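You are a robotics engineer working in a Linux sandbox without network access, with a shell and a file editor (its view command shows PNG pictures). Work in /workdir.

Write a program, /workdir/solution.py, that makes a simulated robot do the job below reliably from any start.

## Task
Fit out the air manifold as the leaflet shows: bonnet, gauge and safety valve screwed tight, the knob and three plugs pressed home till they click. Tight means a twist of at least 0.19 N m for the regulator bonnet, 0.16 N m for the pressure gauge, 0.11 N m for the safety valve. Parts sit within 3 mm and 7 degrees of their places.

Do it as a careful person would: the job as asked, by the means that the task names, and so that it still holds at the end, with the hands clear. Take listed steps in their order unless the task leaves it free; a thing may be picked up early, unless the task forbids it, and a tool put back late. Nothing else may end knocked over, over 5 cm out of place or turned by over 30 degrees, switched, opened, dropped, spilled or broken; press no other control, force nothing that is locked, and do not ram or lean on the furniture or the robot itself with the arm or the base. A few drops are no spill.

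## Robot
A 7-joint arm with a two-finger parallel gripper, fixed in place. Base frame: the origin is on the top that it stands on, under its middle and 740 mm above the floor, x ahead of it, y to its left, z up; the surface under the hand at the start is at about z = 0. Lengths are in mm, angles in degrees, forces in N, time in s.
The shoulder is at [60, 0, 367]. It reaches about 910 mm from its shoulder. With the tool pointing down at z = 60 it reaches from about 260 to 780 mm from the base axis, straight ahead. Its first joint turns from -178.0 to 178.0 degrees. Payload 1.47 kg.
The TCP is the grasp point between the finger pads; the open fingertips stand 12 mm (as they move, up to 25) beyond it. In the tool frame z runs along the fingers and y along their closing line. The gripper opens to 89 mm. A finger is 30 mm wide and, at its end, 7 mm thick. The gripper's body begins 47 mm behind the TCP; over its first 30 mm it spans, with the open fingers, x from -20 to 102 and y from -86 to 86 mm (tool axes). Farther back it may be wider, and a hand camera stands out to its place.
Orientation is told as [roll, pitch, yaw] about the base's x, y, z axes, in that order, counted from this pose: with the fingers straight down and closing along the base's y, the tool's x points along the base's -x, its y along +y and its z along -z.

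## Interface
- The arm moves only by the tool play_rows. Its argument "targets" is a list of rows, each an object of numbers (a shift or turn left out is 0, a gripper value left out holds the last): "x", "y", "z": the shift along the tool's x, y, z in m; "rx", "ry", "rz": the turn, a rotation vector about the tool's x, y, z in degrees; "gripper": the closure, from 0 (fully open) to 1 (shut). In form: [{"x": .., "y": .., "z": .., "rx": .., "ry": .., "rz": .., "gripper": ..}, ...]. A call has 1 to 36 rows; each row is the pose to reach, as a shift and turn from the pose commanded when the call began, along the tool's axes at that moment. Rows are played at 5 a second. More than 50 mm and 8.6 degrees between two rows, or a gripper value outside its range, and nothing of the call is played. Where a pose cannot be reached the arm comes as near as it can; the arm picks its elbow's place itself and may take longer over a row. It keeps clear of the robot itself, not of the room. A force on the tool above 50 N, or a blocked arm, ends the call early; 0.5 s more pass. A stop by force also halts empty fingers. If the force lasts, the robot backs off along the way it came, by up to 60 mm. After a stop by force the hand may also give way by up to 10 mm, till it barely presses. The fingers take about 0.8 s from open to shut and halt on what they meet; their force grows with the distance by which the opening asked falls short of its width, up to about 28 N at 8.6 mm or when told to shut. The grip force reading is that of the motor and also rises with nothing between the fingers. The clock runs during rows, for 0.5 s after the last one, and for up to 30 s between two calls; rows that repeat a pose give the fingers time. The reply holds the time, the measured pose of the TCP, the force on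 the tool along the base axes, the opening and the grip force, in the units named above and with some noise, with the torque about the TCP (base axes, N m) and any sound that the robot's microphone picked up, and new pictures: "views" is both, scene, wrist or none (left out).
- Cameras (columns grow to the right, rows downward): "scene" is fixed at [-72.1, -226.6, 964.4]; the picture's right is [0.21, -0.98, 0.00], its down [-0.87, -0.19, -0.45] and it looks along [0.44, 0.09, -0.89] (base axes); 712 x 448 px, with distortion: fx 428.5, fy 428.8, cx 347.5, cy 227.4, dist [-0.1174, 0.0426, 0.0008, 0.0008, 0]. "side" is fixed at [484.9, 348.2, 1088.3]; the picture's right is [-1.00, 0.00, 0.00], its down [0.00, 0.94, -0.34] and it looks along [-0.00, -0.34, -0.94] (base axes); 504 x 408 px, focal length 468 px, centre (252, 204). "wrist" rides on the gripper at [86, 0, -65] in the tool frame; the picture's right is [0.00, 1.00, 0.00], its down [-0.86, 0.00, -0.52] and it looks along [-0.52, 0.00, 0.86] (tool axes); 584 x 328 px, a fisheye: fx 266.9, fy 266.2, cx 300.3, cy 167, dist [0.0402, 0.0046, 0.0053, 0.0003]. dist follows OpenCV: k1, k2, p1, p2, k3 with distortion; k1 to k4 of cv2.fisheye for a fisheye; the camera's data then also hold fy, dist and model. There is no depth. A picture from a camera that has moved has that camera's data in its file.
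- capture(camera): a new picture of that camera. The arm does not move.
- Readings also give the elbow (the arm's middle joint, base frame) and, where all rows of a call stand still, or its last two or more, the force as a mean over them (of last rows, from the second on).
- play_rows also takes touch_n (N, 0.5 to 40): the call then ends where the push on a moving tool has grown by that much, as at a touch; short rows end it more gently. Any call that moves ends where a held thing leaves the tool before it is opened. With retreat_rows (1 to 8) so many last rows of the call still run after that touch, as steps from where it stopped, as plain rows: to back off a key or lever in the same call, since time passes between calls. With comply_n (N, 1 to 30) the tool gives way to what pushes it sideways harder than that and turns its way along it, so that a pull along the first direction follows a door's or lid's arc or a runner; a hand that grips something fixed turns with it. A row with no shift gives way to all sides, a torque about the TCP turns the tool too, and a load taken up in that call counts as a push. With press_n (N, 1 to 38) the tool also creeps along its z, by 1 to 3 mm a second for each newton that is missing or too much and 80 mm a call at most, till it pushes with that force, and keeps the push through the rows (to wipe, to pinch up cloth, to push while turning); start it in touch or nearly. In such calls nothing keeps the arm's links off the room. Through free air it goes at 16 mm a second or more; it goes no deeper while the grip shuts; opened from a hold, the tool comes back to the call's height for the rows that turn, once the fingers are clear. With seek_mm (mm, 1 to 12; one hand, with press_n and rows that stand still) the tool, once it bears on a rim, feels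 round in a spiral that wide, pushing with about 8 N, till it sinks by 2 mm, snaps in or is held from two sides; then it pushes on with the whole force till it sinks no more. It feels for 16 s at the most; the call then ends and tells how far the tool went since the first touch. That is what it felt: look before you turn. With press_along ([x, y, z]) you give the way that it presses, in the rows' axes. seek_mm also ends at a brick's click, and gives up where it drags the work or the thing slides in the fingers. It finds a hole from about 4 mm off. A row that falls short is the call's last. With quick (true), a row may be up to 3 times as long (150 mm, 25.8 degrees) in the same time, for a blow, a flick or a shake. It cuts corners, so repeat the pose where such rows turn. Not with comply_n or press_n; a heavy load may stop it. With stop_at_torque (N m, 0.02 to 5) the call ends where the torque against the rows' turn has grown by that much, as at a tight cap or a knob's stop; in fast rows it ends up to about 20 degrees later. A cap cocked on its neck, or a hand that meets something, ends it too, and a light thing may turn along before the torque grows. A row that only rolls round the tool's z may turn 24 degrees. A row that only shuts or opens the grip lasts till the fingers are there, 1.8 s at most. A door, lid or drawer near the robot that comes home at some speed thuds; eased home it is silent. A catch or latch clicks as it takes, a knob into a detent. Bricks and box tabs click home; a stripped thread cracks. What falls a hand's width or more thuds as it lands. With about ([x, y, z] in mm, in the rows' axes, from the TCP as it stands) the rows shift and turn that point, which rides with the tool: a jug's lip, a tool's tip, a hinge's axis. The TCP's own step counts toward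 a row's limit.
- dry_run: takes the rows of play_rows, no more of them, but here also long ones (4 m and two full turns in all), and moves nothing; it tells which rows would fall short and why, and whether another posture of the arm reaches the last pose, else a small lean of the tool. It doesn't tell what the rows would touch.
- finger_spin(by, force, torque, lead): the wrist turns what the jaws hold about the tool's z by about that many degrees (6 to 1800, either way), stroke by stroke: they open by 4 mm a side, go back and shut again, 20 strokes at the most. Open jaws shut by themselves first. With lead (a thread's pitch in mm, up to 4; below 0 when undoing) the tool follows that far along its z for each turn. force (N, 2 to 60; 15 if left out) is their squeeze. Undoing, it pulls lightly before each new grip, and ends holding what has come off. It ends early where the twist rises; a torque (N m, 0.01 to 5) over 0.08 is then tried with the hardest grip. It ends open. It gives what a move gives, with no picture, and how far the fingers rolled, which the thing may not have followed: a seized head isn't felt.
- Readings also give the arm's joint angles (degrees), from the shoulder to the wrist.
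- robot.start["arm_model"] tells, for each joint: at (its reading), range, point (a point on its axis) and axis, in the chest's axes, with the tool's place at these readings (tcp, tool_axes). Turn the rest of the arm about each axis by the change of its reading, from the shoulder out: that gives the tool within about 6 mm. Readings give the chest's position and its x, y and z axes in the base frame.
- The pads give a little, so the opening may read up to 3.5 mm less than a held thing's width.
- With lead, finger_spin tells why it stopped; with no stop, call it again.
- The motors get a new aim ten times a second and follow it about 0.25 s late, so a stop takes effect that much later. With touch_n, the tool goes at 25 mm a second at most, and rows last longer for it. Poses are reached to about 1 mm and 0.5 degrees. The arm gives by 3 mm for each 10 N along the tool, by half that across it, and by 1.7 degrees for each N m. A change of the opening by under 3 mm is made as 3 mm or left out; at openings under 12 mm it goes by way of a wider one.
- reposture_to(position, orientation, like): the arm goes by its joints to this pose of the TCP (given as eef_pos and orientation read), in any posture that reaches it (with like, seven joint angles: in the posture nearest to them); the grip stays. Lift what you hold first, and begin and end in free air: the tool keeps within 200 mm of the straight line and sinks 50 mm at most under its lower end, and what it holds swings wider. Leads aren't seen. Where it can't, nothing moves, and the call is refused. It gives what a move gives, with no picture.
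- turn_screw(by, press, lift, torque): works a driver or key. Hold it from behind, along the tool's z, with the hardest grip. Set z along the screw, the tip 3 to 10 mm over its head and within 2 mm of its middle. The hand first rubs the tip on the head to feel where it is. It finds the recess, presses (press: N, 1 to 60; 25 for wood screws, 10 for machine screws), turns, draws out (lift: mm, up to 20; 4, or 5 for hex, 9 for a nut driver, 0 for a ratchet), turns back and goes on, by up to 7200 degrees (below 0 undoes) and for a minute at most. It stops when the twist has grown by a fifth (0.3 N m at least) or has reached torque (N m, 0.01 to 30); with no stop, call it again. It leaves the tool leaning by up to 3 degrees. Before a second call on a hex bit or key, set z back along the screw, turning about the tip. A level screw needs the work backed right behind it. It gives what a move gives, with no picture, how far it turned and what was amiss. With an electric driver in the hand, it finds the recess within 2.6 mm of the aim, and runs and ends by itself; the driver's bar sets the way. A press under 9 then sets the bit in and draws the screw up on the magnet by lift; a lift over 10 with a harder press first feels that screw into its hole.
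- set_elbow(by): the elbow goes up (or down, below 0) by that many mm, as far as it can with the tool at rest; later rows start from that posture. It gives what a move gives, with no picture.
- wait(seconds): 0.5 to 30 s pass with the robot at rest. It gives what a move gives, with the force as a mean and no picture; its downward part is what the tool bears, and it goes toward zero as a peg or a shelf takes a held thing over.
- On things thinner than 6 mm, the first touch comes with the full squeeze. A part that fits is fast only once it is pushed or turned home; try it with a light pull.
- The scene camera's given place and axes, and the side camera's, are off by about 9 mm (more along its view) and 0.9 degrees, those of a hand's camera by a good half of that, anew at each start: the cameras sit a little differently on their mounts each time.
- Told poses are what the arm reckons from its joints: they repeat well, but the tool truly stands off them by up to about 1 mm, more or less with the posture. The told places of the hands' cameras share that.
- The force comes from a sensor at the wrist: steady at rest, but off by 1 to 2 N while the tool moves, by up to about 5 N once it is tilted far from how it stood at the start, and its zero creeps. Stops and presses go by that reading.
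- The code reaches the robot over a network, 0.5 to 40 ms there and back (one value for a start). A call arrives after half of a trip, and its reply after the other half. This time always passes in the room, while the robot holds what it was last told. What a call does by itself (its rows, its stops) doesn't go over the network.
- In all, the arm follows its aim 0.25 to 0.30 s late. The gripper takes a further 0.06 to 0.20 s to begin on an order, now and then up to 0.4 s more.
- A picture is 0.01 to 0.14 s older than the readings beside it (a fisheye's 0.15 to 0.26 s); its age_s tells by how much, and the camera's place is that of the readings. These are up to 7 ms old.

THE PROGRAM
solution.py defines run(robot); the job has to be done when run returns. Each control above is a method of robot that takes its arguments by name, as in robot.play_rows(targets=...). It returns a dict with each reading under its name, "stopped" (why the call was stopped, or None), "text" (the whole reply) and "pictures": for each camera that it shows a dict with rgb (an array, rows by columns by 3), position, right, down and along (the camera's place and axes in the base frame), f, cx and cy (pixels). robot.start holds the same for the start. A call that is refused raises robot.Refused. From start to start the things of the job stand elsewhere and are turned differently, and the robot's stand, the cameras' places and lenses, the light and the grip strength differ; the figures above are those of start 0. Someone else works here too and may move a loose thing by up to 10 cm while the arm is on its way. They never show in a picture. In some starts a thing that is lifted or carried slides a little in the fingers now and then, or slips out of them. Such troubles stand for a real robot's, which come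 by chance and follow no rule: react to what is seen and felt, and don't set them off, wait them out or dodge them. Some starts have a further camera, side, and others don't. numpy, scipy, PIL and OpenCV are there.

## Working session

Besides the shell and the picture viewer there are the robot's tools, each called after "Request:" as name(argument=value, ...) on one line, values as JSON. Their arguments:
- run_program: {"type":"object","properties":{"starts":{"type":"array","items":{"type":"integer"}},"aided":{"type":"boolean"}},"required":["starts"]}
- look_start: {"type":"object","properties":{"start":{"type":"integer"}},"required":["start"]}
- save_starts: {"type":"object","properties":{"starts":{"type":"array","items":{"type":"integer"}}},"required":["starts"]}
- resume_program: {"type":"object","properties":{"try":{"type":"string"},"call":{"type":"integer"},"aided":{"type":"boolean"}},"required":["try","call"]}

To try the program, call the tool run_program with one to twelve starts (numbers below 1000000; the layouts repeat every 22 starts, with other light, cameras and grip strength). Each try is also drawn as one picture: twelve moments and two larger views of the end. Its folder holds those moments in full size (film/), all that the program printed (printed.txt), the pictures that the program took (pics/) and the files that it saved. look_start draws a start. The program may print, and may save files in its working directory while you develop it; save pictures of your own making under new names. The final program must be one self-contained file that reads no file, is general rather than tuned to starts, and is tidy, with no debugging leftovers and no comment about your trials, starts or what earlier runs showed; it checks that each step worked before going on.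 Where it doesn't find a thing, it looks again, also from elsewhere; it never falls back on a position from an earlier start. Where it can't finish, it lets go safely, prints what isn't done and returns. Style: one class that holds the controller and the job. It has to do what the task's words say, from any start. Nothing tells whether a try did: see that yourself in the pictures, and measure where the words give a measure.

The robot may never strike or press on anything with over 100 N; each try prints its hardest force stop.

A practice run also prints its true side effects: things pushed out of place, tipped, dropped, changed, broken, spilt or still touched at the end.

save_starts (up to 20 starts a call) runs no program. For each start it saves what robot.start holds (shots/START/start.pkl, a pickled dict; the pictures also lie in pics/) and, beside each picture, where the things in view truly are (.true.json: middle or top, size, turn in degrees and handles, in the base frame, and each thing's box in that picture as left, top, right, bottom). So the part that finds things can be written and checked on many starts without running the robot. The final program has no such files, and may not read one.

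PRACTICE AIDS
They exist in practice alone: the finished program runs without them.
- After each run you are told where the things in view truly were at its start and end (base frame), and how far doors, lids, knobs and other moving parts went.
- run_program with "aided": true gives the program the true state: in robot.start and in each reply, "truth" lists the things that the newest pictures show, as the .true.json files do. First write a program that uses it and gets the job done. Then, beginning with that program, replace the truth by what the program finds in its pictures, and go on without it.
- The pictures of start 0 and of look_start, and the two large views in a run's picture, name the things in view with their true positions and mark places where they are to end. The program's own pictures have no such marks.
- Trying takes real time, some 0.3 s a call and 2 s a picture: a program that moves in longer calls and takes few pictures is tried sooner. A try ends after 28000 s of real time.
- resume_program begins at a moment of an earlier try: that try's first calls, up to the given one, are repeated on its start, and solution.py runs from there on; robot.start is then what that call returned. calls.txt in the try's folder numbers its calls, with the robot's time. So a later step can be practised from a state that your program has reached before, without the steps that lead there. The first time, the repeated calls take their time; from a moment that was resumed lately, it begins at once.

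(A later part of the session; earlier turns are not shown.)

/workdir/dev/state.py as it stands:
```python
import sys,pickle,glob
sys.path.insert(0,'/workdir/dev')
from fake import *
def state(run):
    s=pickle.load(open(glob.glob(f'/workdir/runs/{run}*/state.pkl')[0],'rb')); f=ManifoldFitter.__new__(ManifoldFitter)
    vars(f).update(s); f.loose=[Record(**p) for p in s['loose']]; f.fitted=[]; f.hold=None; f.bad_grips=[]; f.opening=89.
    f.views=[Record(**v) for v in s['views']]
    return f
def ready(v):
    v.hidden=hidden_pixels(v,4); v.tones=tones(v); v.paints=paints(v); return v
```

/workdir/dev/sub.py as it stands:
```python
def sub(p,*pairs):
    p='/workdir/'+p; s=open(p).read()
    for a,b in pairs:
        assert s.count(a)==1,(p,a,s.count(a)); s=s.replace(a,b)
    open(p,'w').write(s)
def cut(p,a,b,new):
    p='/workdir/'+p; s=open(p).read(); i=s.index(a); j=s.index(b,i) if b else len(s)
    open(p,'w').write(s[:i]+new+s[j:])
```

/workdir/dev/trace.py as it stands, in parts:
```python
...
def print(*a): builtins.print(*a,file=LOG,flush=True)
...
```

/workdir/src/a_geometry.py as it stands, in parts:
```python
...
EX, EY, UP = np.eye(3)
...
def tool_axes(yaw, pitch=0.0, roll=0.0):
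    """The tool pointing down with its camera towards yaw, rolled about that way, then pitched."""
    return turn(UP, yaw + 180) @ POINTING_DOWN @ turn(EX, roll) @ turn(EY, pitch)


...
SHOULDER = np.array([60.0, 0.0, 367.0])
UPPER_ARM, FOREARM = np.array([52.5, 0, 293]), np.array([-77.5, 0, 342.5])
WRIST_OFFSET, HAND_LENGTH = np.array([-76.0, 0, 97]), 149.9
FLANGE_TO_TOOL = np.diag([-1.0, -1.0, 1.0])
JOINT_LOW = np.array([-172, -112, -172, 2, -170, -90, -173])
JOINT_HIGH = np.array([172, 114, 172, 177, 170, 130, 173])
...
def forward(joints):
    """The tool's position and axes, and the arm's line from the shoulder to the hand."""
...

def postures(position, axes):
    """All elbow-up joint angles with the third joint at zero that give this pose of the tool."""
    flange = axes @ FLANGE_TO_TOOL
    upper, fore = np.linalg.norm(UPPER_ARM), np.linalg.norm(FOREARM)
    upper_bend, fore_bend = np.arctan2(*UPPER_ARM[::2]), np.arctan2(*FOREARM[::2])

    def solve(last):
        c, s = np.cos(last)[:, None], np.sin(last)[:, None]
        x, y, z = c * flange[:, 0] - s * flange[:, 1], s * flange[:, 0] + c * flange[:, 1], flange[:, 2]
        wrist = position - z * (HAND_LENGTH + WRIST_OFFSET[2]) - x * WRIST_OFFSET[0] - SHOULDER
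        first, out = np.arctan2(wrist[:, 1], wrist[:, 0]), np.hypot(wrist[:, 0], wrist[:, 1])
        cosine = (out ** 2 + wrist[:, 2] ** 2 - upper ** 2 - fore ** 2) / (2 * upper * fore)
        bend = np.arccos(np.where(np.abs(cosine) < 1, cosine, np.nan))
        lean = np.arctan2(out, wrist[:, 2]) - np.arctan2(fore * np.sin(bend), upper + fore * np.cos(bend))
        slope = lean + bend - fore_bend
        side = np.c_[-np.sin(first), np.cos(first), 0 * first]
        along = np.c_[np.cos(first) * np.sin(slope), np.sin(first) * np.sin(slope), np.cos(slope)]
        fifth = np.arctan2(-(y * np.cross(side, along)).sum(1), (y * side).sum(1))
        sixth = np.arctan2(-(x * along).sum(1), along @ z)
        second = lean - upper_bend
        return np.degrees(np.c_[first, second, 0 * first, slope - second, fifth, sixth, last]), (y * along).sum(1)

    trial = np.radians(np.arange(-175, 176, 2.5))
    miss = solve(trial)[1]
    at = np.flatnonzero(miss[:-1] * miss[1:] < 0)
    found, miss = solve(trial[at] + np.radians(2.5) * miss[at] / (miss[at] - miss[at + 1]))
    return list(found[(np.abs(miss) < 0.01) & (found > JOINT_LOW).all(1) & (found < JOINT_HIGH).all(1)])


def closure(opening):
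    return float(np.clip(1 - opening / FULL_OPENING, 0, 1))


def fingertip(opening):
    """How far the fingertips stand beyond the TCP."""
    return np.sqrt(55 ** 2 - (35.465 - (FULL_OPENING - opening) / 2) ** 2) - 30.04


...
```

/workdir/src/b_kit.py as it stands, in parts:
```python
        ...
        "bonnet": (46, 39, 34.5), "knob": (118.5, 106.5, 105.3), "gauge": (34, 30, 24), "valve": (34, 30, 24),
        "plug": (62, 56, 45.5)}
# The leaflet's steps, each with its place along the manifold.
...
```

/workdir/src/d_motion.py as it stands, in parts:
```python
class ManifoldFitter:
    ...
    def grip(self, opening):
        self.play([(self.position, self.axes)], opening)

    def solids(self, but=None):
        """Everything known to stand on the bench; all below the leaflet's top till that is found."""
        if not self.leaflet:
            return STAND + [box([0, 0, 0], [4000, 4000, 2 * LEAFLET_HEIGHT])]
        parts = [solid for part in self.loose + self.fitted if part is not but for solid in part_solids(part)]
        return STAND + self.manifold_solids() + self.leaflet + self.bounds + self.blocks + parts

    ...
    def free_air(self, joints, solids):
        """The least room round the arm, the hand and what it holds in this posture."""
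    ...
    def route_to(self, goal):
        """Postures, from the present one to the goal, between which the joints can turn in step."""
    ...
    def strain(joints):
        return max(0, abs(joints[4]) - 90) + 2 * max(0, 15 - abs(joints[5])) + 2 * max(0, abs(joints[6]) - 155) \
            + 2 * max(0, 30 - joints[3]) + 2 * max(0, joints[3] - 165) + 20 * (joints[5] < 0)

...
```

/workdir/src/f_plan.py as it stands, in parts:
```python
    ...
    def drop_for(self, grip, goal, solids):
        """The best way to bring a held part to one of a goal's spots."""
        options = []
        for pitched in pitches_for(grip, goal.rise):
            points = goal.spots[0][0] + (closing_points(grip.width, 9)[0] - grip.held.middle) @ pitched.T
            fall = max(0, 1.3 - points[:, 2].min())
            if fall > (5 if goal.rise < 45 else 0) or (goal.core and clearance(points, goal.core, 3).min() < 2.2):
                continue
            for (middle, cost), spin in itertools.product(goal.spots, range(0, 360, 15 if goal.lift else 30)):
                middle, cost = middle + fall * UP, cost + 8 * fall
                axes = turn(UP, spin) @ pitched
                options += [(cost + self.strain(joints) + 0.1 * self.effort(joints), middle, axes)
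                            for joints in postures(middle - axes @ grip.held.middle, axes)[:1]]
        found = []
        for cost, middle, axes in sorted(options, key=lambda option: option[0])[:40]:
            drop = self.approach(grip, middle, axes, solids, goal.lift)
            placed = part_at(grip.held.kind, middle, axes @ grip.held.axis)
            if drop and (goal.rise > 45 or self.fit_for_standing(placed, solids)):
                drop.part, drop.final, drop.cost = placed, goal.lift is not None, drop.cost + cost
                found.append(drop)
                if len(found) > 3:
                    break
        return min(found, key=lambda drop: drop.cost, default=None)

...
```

```bash
cd /workdir; python3 - <<'E'
import sys; sys.path.insert(0,'dev')
from sub import *
cut('src/a_geometry.py','def postures(','def closure','''def postures(position, axes):
    """Elbow-up joint angles that give this pose of the tool; near the base also with the elbow swung aside."""
    flange = axes @ FLANGE_TO_TOOL
    upper, fore = np.linalg.norm(UPPER_ARM), np.linalg.norm(FOREARM)
    offset = np.arctan2(*UPPER_ARM[::2]) - np.arctan2(*FOREARM[::2])

    def about(vectors, angle, first, second):
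        turned, c, s = np.array(vectors, float), np.cos(angle), np.sin(angle)
        turned[first], turned[second] = c * vectors[first] - s * vectors[second], s * vectors[first] + c * vectors[second]
        return turned

    def solve(last, third):
        ones = np.ones_like(last)
        x, y = (flange @ about(np.outer(way, ones), -last, 0, 1) for way in (EX, EY))
        wrist = (position - flange[:, 2] * (HAND_LENGTH + WRIST_OFFSET[2]) - SHOULDER)[:, None] - x * WRIST_OFFSET[0]
        cosine = ((wrist ** 2).sum(0) - upper ** 2 - fore ** 2) / (2 * upper * fore)
        fourth = np.arccos(np.where(np.abs(cosine) < 1, cosine, np.nan)) + offset
        reach = about(UPPER_ARM[:, None] + about(np.outer(FOREARM, ones), fourth, 2, 0), third, 0, 1)
        squared = wrist[0] ** 2 + wrist[1] ** 2 - reach[1] ** 2
        out = np.sqrt(np.where(squared > 0, squared, np.nan))
        first = np.arctan2(wrist[1], wrist[0]) - np.arctan2(reach[1], out)
        second = np.arctan2(out, wrist[2]) - np.arctan2(reach[0], reach[2])
        side, ahead = (about(about(about(about(np.outer(way, ones), fourth, 2, 0), third, 0, 1), second, 2, 0), first, 0, 1)
                       for way in (EY, UP))
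        fifth = np.arctan2(-(y * np.cross(side, ahead, axis=0)).sum(0), (y * side).sum(0))
        sixth = np.arctan2(-(x * ahead).sum(0), flange[:, 2] @ ahead)
        return np.degrees(np.c_[first, second, third, fourth, fifth, sixth, last]), (y * ahead).sum(0)

    swings = [0, 45, -45] if np.linalg.norm((position - SHOULDER - 200 * axes[:, 2])[:2]) < 290 else [0]
    last, third = (grid.ravel() for grid in np.meshgrid(np.radians(np.arange(-175, 176, 2.5)), np.radians(swings)))
    miss = solve(last, third)[1]
    at = np.flatnonzero((miss[:-1] * miss[1:] < 0) & (third[:-1] == third[1:]))
    found, miss = solve(last[at] + np.radians(2.5) * miss[at] / (miss[at] - miss[at + 1]), third[at])
    return list(found[(np.abs(miss) < 0.01) & (found > JOINT_LOW).all(1) & (found < JOINT_HIGH).all(1)])


''')
sub('src/d_motion.py',("+ 20 * (joints[5] < 0)","+ 20 * (joints[5] < 0) + 0.4 * abs(joints[2])"))
sub('src/b_kit.py',('"plug": (62, 56, 45.5)','"plug": (62, 51, 45.5)'))
sub('src/f_plan.py',('''for joints in postures(middle - axes @ grip.held.middle, axes)[:1]]''','''for joints in sorted(postures(middle - axes @ grip.held.middle, axes), key=self.strain)[:1]]'''))
sub('dev/state.py',("f.fitted=[]; ","f.fitted=[Record(**p) for p in s.get('fitted',[])]; "),("glob.glob(f'/workdir/runs/{run}*/state.pkl')[0]","glob.glob(f'/workdir/runs/{run}/state.pkl')[0]"))
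E
cat > /tmp/t10.py <<'E'
import sys; sys.path.insert(0,'/workdir/dev')
from state import *
for z in(100,150,200): print(z,[q.round() for q in postures(np.array([269,42,z]),tool_axes(0))])
rng=np.random.default_rng(0); t0=time.time(); bad=0;n=0
for i in range(500):
    p=rng.uniform([100,-400,20],[700,400,300]); R=tool_axes(rng.uniform(0,360),rng.uniform(-60,60))
    for q in postures(p,R):
        a,b,_=forward(q); n+=1; bad+=np.linalg.norm(a-p)>1 or np.abs(b-R).max()>0.01
print(n,bad,(time.time()-t0)/500)
f=state('024_start2'); f.joints=f.views[-1].joints
goal=postures(np.array([484,-177.9,31.1+60]),forward(np.array([-27,41,0,100,10,69,13.]))[1]); print(goal)
g=np.array([-27,41,0,100,10,69,13.]); print(forward(g)[0]); S=f.solids()
for op in (89,32):
    f.opening=op; print(op,f.free_air(g,S), f.route_to(g))
E
python3 /tmp/t10.py | cut -c1-600
```

```text
100 [array([ -25.,   13.,   45.,  153.,  153.,  -20., -135.]), array([  48.,   13.,  -45.,  153., -153.,  -20.,  158.])]
150 []
200 [array([ 11., -46.,   0., 176.,   0.,  50.,  11.]), array([-25., -58.,  45., 173.,  42.,  62., -20.]), array([  62.,  -11.,  -45.,  149.,  167.,  -40., -152.]), array([ 48., -58., -45., 173., -42.,  62.,  42.])]
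963 0 0.00047246456146240236
[array([-27.17,  41.4 ,   0.  ,  98.3 ,   9.83,  70.3 ,  13.13])]
[ 479.1  -173.93   86.41]
89 -0.04681083524713614 [array([ 20.4,  10.9,  -1. , 155.8, -50.3,  67.9, -11.8]), array([-27. ,  27.2,   0. , 101.5,   7. ,  72.3,  13. ]), array([-27.,  41.,   0., 100.,  10.,  69.,  13.])]
32 6.864960998186966 [array([ 20.4,  10.9,  -1. , 155.8, -50.3,  67.9, -11.8]), array([-27. ,  27.2,   0. , 101.5,   7. ,  72.3,  13. ]), array([-27.,  41.,   0., 100.,  10.,  69.,  13.])]
```

```bash
cd /workdir && ls -la . src dev && cat mk.sh && wc -l src/*.py
```

```text
.:
total 128
drwxr-xr-x  8 agent agent  4096 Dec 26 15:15 .
drwxr-xr-x 22 root  root   4096 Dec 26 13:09 ..
drwxr-xr-x  2 agent agent  4096 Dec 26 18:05 dev
-rwxr-xr-x  1 agent agent   163 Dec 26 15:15 mk.sh
drwxr-xr-x  2 agent agent  4096 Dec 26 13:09 pics
drwxr-xr-x 53 agent agent  4096 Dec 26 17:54 runs
drwxr-xr-x 30 agent agent  4096 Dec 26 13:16 shots
-rw-r--r--  1 agent agent 92745 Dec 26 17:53 solution.py
drwxr-xr-x  2 agent agent  4096 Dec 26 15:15 src
drwxr-xr-x  3 agent agent  4096 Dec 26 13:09 start0

dev:
total 100
drwxr-xr-x 2 agent agent 4096 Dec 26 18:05 .
drwxr-xr-x 8 agent agent 4096 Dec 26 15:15 ..
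-rw-r--r-- 1 agent agent 5982 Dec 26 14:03 base.py
-rw-r--r-- 1 agent agent 2530 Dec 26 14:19 collect.py
-rw-r--r-- 1 agent agent 1597 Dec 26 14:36 data.py
-rw-r--r-- 1 agent agent 1074 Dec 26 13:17 e1.py
-rw-r--r-- 1 agent agent 1290 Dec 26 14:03 e10.py
-rw-r--r-- 1 agent agent 1136 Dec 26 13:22 e2.py
-rw-r--r-- 1 agent agent 1371 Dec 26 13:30 e3.py
-rw-r--r-- 1 agent agent 1429 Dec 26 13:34 e4.py
-rw-r--r-- 1 agent agent  779 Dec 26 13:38 e5.py
-rw-r--r-- 1 agent agent 1980 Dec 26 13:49 e6.py
-rw-r--r-- 1 agent agent 1081 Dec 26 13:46 e7.py
-rw-r--r-- 1 agent agent  945 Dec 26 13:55 e8.py
-rw-r--r-- 1 agent agent 1942 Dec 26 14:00 e9.py
-rw-r--r-- 1 agent agent 1203 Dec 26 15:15 fake.py
-rw-r--r-- 1 agent agent  391 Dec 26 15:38 mkresume.py
-rwxr-xr-x 1 agent agent  334 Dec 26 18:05 rep.sh
-rw-r--r-- 1 agent agent  525 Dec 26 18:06 state.py
-rw-r--r-- 1 agent agent  312 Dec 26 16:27 sub.py
-rw-r--r-- 1 agent agent 5331 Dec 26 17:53 trace.py
-rw-r--r-- 1 agent agent 4004 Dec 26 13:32 vis.py
-rw-r--r-- 1 agent agent  519 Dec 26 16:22 x1.py

src:
total 120
drwxr-xr-x 2 agent agent  4096 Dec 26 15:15 .
drwxr-xr-x 8 agent agent  4096 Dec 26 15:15 ..
-rw-r--r-- 1 agent agent 10605 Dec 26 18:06 a_geometry.py
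-rw-r--r-- 1 agent agent  5436 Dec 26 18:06 b_kit.py
-rw-r--r-- 1 agent agent 17855 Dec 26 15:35 c_vision.py
-rw-r--r-- 1 agent agent  4303 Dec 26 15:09 cc_grips.py
-rw-r--r-- 1 agent agent 16629 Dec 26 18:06 d_motion.py
-rw-r--r-- 1 agent agent  8249 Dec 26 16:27 e_scene.py
-rw-r--r-- 1 agent agent  8652 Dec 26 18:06 f_plan.py
-rw-r--r-- 1 agent agent 10658 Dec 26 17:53 g_hands.py
-rw-r--r-- 1 agent agent  5647 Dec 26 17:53 h_job.py
#!/bin/bash
cd /workdir; cat src/*.py $1 > solution.py; python3 -m pyflakes solution.py 2>/dev/null; python3 -c "import ast;ast.parse(open('solution.py').read())"
  220 src/a_geometry.py
  104 src/b_kit.py
  330 src/c_vision.py
   73 src/cc_grips.py
  307 src/d_motion.py
  148 src/e_scene.py
  137 src/f_plan.py
  207 src/g_hands.py
  134 src/h_job.py
 1660 total
```

```bash
cd /workdir && cat src/a_geometry.py src/b_kit.py
```

```text
"""Fit out the air manifold as its leaflet shows.

The hand camera is calibrated on the manifold itself. Each part is found by fitting its shape to
the pictures, taken with a grip that is checked against a model of the bench, stood upright where
it lies, and then felt into its place. Lengths are in mm, angles in degrees, in the base frame.
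"""
import contextlib
import functools
import itertools
from types import SimpleNamespace as Record

import cv2
import numpy as np
from scipy.ndimage import map_coordinates
from scipy.optimize import least_squares, minimize
from scipy.spatial.transform import Rotation

# ---------------------------------------------------------------------------------- geometry

EX, EY, UP = np.eye(3)
POINTING_DOWN = np.diag([-1.0, 1.0, -1.0])
RING = np.array([[np.cos(angle), np.sin(angle)] for angle in np.arange(20) * np.pi / 10])


def unit(vector):
    return np.asarray(vector, float) / np.linalg.norm(vector)


def heading(angle):
    return np.array([np.cos(np.radians(angle)), np.sin(np.radians(angle)), 0.0])


def bearing(vector):
    return np.degrees(np.arctan2(vector[1], vector[0]))


def turn(axis, angle):
    return cv2.Rodrigues(unit(axis) * np.radians(angle))[0]


def turn_vector(rotation):
    return Rotation.from_matrix(rotation).as_rotvec(degrees=True)


def turn_onto(start, end):
    """The least turn that takes one direction to another."""
    return cv2.Rodrigues(unit(np.cross(start, end) + 1e-12) * np.arccos(np.clip(start @ end, -1, 1)))[0]


def frame_along(axis):
    """Any set of axes whose third one is the given direction."""
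    x, y, z = axis
    first = unit([0, z, -y] if abs(x) < 0.9 else [-z, 0, x])
    return np.column_stack([first, np.array([[0, -z, y], [z, 0, -x], [-y, x, 0]]) @ first, axis])


def tool_axes(yaw, pitch=0.0, roll=0.0):
    """The tool pointing down with its camera towards yaw, rolled about that way, then pitched."""
    return turn(UP, yaw + 180) @ POINTING_DOWN @ turn(EX, roll) @ turn(EY, pitch)


def box(centre, size, axes=np.eye(3)):
    return np.r_[centre, np.divide(size, 2), 0, np.ravel(axes)]


def rod(start, end, radius):
    length = np.linalg.norm(np.subtract(end, start))
    axes = frame_along(unit(np.subtract(end, start)))
    return np.r_[np.add(start, end) / 2, radius, radius, length / 2, 1, axes.ravel()]


def clearance(points, solids, enough=30.0):
    """Each point's signed distance to the nearest solid, counted up to enough."""
    solids, gaps = np.asarray(solids), np.full(len(points), float(enough))
    extents = (np.abs(solids[:, 7:].reshape(-1, 3, 3)) * solids[:, None, 3:6]).sum(2) + enough
    columns = np.ascontiguousarray(points.T)
    near = ((solids[:, :3] - extents < columns.max(1)) & (solids[:, :3] + extents > columns.min(1))).all(1)
    for solid, extent in zip(solids[near], extents[near]):
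        close = np.flatnonzero((np.abs(columns - solid[:3, None]) < extent[:, None]).all(0))
        if len(close):
            local = np.abs(solid[7:].reshape(3, 3).T @ (columns[:, close] - solid[:3, None]))
            beyond = np.array([np.hypot(local[0], local[1]), local[2]]) - solid[4:6, None] if solid[6] \
                else local - solid[3:6, None]
            gap = np.sqrt((np.maximum(beyond, 0) ** 2).sum(0)) + np.minimum(beyond.max(0), 0)
            gaps[close] = np.minimum(gaps[close], gap)
    return gaps


def skin(low, high, step):
    """Points on the faces of a box."""
    lines = [np.linspace(a, b, int(np.ceil(abs(b - a) / step)) + 1) for a, b in zip(low, high)]
    grid = np.stack(np.meshgrid(*lines), -1).reshape(-1, 3)
    return grid[((grid == low) | (grid == high)).any(1)]


def outlines(solid, longest=70):
    """The solid cut into short pieces, each given by points whose convex hull it is."""
    counts = np.ceil(2 * solid[3:6] / longest).astype(int)
    section = RING if solid[6] else np.array([[-1, -1], [-1, 1], [1, 1], [1, -1]])
    if solid[6]:
        counts[:2] = 1
    piece = np.vstack([np.c_[section, np.full(len(section), end)] for end in (-1, 1)])
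    cells = 2 * np.indices(counts).reshape(3, -1).T + 1 - counts
    return solid[:3] + (cells[:, None] + piece) * solid[3:6] / counts @ solid[7:].reshape(3, 3).T


# ---------------------------------------------------------------------------------- the robot

SHOULDER = np.array([60.0, 0.0, 367.0])
UPPER_ARM, FOREARM = np.array([52.5, 0, 293]), np.array([-77.5, 0, 342.5])
WRIST_OFFSET, HAND_LENGTH = np.array([-76.0, 0, 97]), 149.9
FLANGE_TO_TOOL = np.diag([-1.0, -1.0, 1.0])
JOINT_LOW = np.array([-172, -112, -172, 2, -170, -90, -173])
JOINT_HIGH = np.array([172, 114, 172, 177, 170, 130, 173])
FULL_OPENING = 89.0
STAND = [box([-3, 40.5, 85], [274, 345, 30]), rod([0, 0, 0], [0, 0, 70], 122),
         rod([-105, 168, 100], [-105, 168, 1100], 30)]
COLUMN = rod([60, 0, 100], [60, 0, 430], 68)


def forward(joints):
    """The tool's position and axes, and the arm's line from the shoulder to the hand."""
    axes, line = np.eye(3), [SHOULDER]
    for index, angle in enumerate(np.radians(joints)):
        c, s = np.cos(angle), np.sin(angle)
        axes = axes @ ([[c, 0, s], [0, 1, 0], [-s, 0, c]] if index % 2 else [[c, -s, 0], [s, c, 0], [0, 0, 1]])
        if index == 2:
            line += [SHOULDER + axes[:, 2] * UPPER_ARM[2], SHOULDER + axes @ UPPER_ARM]
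        elif index == 3:
            line += [line[-1] + axes @ (FOREARM * [1, 0, 0.25]), line[-1] + axes @ FOREARM]
        elif index == 5:
            line += [line[-1] + axes @ (WRIST_OFFSET * EX), line[-1] + axes @ WRIST_OFFSET]
    return line[-1] + axes[:, 2] * HAND_LENGTH, axes @ FLANGE_TO_TOOL, np.array(line)


def postures(position, axes):
    """Elbow-up joint angles that give this pose of the tool; near the base also with the elbow swung aside."""
    flange = axes @ FLANGE_TO_TOOL
    upper, fore = np.linalg.norm(UPPER_ARM), np.linalg.norm(FOREARM)
    offset = np.arctan2(*UPPER_ARM[::2]) - np.arctan2(*FOREARM[::2])

    def about(vectors, angle, first, second):
        turned, c, s = np.array(vectors, float), np.cos(angle), np.sin(angle)
        turned[first], turned[second] = c * vectors[first] - s * vectors[second], s * vectors[first] + c * vectors[second]
        return turned

    def solve(last, third):
        ones = np.ones_like(last)
        x, y = (flange @ about(np.outer(way, ones), -last, 0, 1) for way in (EX, EY))
        wrist = (position - flange[:, 2] * (HAND_LENGTH + WRIST_OFFSET[2]) - SHOULDER)[:, None] - x * WRIST_OFFSET[0]
        cosine = ((wrist ** 2).sum(0) - upper ** 2 - fore ** 2) / (2 * upper * fore)
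        fourth = np.arccos(np.where(np.abs(cosine) < 1, cosine, np.nan)) + offset
        reach = about(UPPER_ARM[:, None] + about(np.outer(FOREARM, ones), fourth, 2, 0), third, 0, 1)
        squared = wrist[0] ** 2 + wrist[1] ** 2 - reach[1] ** 2
        out = np.sqrt(np.where(squared > 0, squared, np.nan))
        first = np.arctan2(wrist[1], wrist[0]) - np.arctan2(reach[1], out)
        second = np.arctan2(out, wrist[2]) - np.arctan2(reach[0], reach[2])
        side, ahead = (about(about(about(about(np.outer(way, ones), fourth, 2, 0), third, 0, 1), second, 2, 0), first, 0, 1)
                       for way in (EY, UP))
        fifth = np.arctan2(-(y * np.cross(side, ahead, axis=0)).sum(0), (y * side).sum(0))
        sixth = np.arctan2(-(x * ahead).sum(0), flange[:, 2] @ ahead)
        return np.degrees(np.c_[first, second, third, fourth, fifth, sixth, last]), (y * ahead).sum(0)

    swings = [0, 45, -45] if np.linalg.norm((position - SHOULDER - 200 * axes[:, 2])[:2]) < 290 else [0]
    last, third = (grid.ravel() for grid in np.meshgrid(np.radians(np.arange(-175, 176, 2.5)), np.radians(swings)))
    miss = solve(last, third)[1]
    at = np.flatnonzero((miss[:-1] * miss[1:] < 0) & (third[:-1] == third[1:]))
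    found, miss = solve(last[at] + np.radians(2.5) * miss[at] / (miss[at] - miss[at + 1]), third[at])
    return list(found[(np.abs(miss) < 0.01) & (found > JOINT_LOW).all(1) & (found < JOINT_HIGH).all(1)])


def closure(opening):
    return float(np.clip(1 - opening / FULL_OPENING, 0, 1))


def fingertip(opening):
    """How far the fingertips stand beyond the TCP."""
    return np.sqrt(55 ** 2 - (35.465 - (FULL_OPENING - opening) / 2) ** 2) - 30.04


def finger_boxes(opening):
    """Corners of the boxes that make up the finger on the tool's +y side."""
    y, z = opening / 2, fingertip(opening)
    return [([-15, y, z - 10], [15, y + 7, z]), ([-15, y, z - 42], [15, y + 8, z - 10]),
            ([-10, y + 8, z - 42], [10, y + 14, z - 10]), ([-15, y + 4, z - 54], [15, y + 18, z - 40]),
            ([-15, y + 10, z - 68], [15, y + 33, z - 52]), ([-13, 30, -95], [13, y / 1.5 + 58, z - 66])]


@functools.lru_cache(maxsize=None)
def hand_points(opening, step=5):
    """The hand's surface in the tool frame, and which of its points are on the fingers."""
    finger = np.vstack([skin(low, high, step * (1 if index < 3 else 2.5))
                        for index, (low, high) in enumerate(finger_boxes(opening))])
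    body = np.vstack([skin(low, high, 3 * step) for low, high in [
        ([-25, -52, -85], [25, 52, -47]), ([-38, -48, -160], [38, 48, -85]), ([-58, -17, -121], [-35, 17, -82]),
        ([75, -13, -101], [99, 13, -67]), ([99, -13, -98], [113, 13, -80]), ([38, -10, -128], [90, 10, -95]),
        ([-15, -68, -200], [15, -45, -155])]])
    points = np.vstack([finger, finger * [1, -1, 1], body])
    return points, (np.arange(len(points)) < 2 * len(finger)) & (points[:, 2] > fingertip(opening) - 43)


@functools.lru_cache(maxsize=None)
def closing_points(width, slack):
    """Like hand_points, for the hand both open by the slack and shut on the width."""
    (points, on_finger), (shut, on_shut) = hand_points(round(width + slack)), hand_points(round(width + 0.6))
    pads = shut[on_shut & (np.abs(shut[:, 1]) < width / 2 + 1)]
    return np.vstack([points, pads]), np.r_[on_finger, np.ones(len(pads), bool)]


def arm_gap(joints, hand, solids):
    """The least room between the arm's links and the solids, the hand or the arm's own column."""
    line = forward(joints)[2]
    upper, fore = np.linspace(line[0], line[1], 5), np.linspace(line[3], line[4], 6)
    wrist = np.array([line[4], line[5], line[6]])
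    balls = np.vstack([upper[1:], line[2], fore, wrist])
    radii = np.r_[[65] * 5, [52] * 6, [50] * 3]
    own = [COLUMN, rod(line[0], line[1], 65)]
    return min((np.minimum(clearance(balls, solids, 100), balls[:, 2]) - radii).min(),
               clearance(wrist, own, 100).min() - 50,
               clearance(hand, own + [rod(line[3], fore[-2], 45)]).min())


# ---------------------------------------------------------------------------------- the kit

# The manifold's frame: its origin is on the bench under the regulator boss, x runs along the body.
BODY_LENGTH, BODY_WIDTH, BODY_TOP, BODY_MIDDLE = 305, 54, 34, 122
BOSS_TOP, FITTING_TOP = 46, 62
GAUGE_PORT, VALVE_PORT, FITTINGS = 70, 130, (175, 215, 255)
# Round edges of the manifold as (x, z, radius).
RIMS = np.array([(0, BOSS_TOP, 16.4), (0, BOSS_TOP, 6.8), (GAUGE_PORT, BODY_TOP, 6.8), (VALVE_PORT, BODY_TOP, 6.8)]
                + [(x, FITTING_TOP, 11.2) for x in FITTINGS])

# Each part as round sections (from, to, radius, paint) along its axis, from its foot as it is fitted.
SECTIONS = {
    "poppet": [(0, 36, 6, "yellow")],
    "piston": [(0, 16, 14, "light"), (16, 26, 6, "light")],
    "spring": [(0, 28, 10, "green")],
    "seat": [(0, 9, 6.3, "grey"), (9, 18, 12, "grey")],
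    "bonnet": [(0, 31, 22.3, "dark"), (31, 72, 19, "dark"), (72, 84, 5.7, "yellow")],
    "knob": [(0, 20, 19.5, "red")],
    "gauge": [(0, 10, 6, "yellow"), (10, 21, 8, "yellow"), (21, 40.5, 22, "dark"), (40.5, 41, 20.5, "light")],
    "valve": [(0, 10, 6, "yellow"), (10, 26.5, 11.5, "yellow"), (26.5, 46, 8, "yellow"), (46, 52, 9.5, "red")],
    "plug": [(0, 16, 4, "grey"), (16, 39, 9, "yellow")],
}
# How the parts can come to rest: the rise of the axis above the level.
RESTS = {"poppet": (90, 0), "piston": (90, 0), "spring": (90, 0), "seat": (90, -90, 32, 0), "bonnet": (-5, 90),
         "knob": (90, 0), "gauge": (90, 37, 0, -90), "valve": (-4,), "plug": (0, -90)}
# The paints by which parts are found: the smallest patch in square mm, and what it may be.
TELLTALES = {"grey": (260, ("seat", "piston", "gauge", "bonnet")), "green": (100, ("spring",)),
             "red": (450, ("knob",)), "yellow": (65, ("poppet", "plug", "valve"))}
# The sections by which each part may be held.
HOLDS = {"poppet": (0,), "piston": (0,), "spring": (0,), "seat": (1, 0), "bonnet": (1,), "knob": (0,),
         "gauge": (2,), "valve": (1,), "plug": (1,)}
# The height of each part's foot where it misses its place, where it has gone in, and where it is home.
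FEET = {"poppet": (46, 22, 22), "piston": (58, 46, 46), "spring": (72, 62, 62), "seat": (90, 81, 81),
        "bonnet": (46, 39, 34.5), "knob": (118.5, 106.5, 105.3), "gauge": (34, 30, 24), "valve": (34, 30, 24),
        "plug": (62, 51, 45.5)}
# The leaflet's steps, each with its place along the manifold.
STEPS = [(kind, 0) for kind in ("poppet", "piston", "spring", "seat", "bonnet", "knob")] \
    + [("gauge", GAUGE_PORT), ("valve", VALVE_PORT)] + [("plug", x) for x in FITTINGS]
STACKED, PRESSED = ("poppet", "piston", "spring", "seat"), ("knob", "plug")
# The twist in N m at which each screwed part is tight, and the threads' pitch.
TIGHT, PITCH = {"bonnet": 0.19, "gauge": 0.16, "valve": 0.11}, 1.5
# These cannot be stood up for a new grip, so they go in from a slanted one.
SLENDER = ("valve", "plug")
# Where a part is tried round the middle of its place, nearest first.
PROBES = sorted((1.25 * (a * heading(0) + b * heading(60)) for a in range(-3, 4) for b in range(-3, 4) if abs(a + b) < 4),
                key=lambda offset: (np.linalg.norm(offset).round(1), bearing(offset) % 120, bearing(offset)))
BLOCK_SIZES = ((230, 50, 24), (200, 50, 18))
LEAFLET_WIDTH, LEAFLET_DEPTH, LEAFLET_HEIGHT = 420, 193, 266
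# The kit's stretch of the bench in the manifold's frame: x from and to, y from and to towards the leaflet.
KIT_X, KIT_Y = (-460, 585), (-300, 345)


def length_of(kind):
    return SECTIONS[kind][-1][1]


def paint_of(kind):
    return next(paint for paint, (_, kinds) in TELLTALES.items() if kind in kinds)


def part_at(kind, middle, axis):
    return Record(kind=kind, middle=np.array(middle, float), axis=np.array(axis, float), match=0.0, sight=0.0, views=[])


def along(part, height):
    """The point on a part's axis so far from its foot."""
    return part.middle + part.axis * (height - length_of(part.kind) / 2)


def standing(kind, foot):
    return part_at(kind, foot + UP * length_of(kind) / 2, UP)


def resting(kind, spot, yaw, rise):
    """The part at rest on the bench with its middle over a spot."""
    axis = heading(yaw) * np.cos(np.radians(rise)) + UP * np.sin(np.radians(rise))
    low = min((end - length_of(kind) / 2) * axis[2] - radius * np.cos(np.radians(rise))
              for *ends, radius, _ in SECTIONS[kind] for end in ends)
    return part_at(kind, [spot[0], spot[1], -low], axis)


def part_solids(part):
    axes = frame_along(part.axis).ravel()
    return [np.r_[along(part, (a + b) / 2), radius, radius, (b - a) / 2, 1, axes] for a, b, radius, _ in SECTIONS[part.kind]]


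def part_shapes(part):
    """The part's sections as (outline, paint)."""
    ring = RING @ frame_along(part.axis)[:, :2].T
    return [(np.vstack([along(part, a) + radius * ring, along(part, b) + radius * ring]), paint)
            for a, b, radius, paint in SECTIONS[part.kind]]


def block_solid(size, x, y, yaw):
    return box([x, y, size[2] / 2], size, turn(UP, yaw))


def leaflet_face(x, y, yaw):
    """The printed face, given the middle of its lower edge and the way in which it leans back."""
    slope = LEAFLET_DEPTH * heading(yaw) + LEAFLET_HEIGHT * UP
    axes = np.column_stack([heading(yaw - 90), unit(slope), np.cross(heading(yaw - 90), unit(slope))])
    return box([x, y, 0] + slope / 2, [LEAFLET_WIDTH, np.linalg.norm(slope), 2], axes)
```

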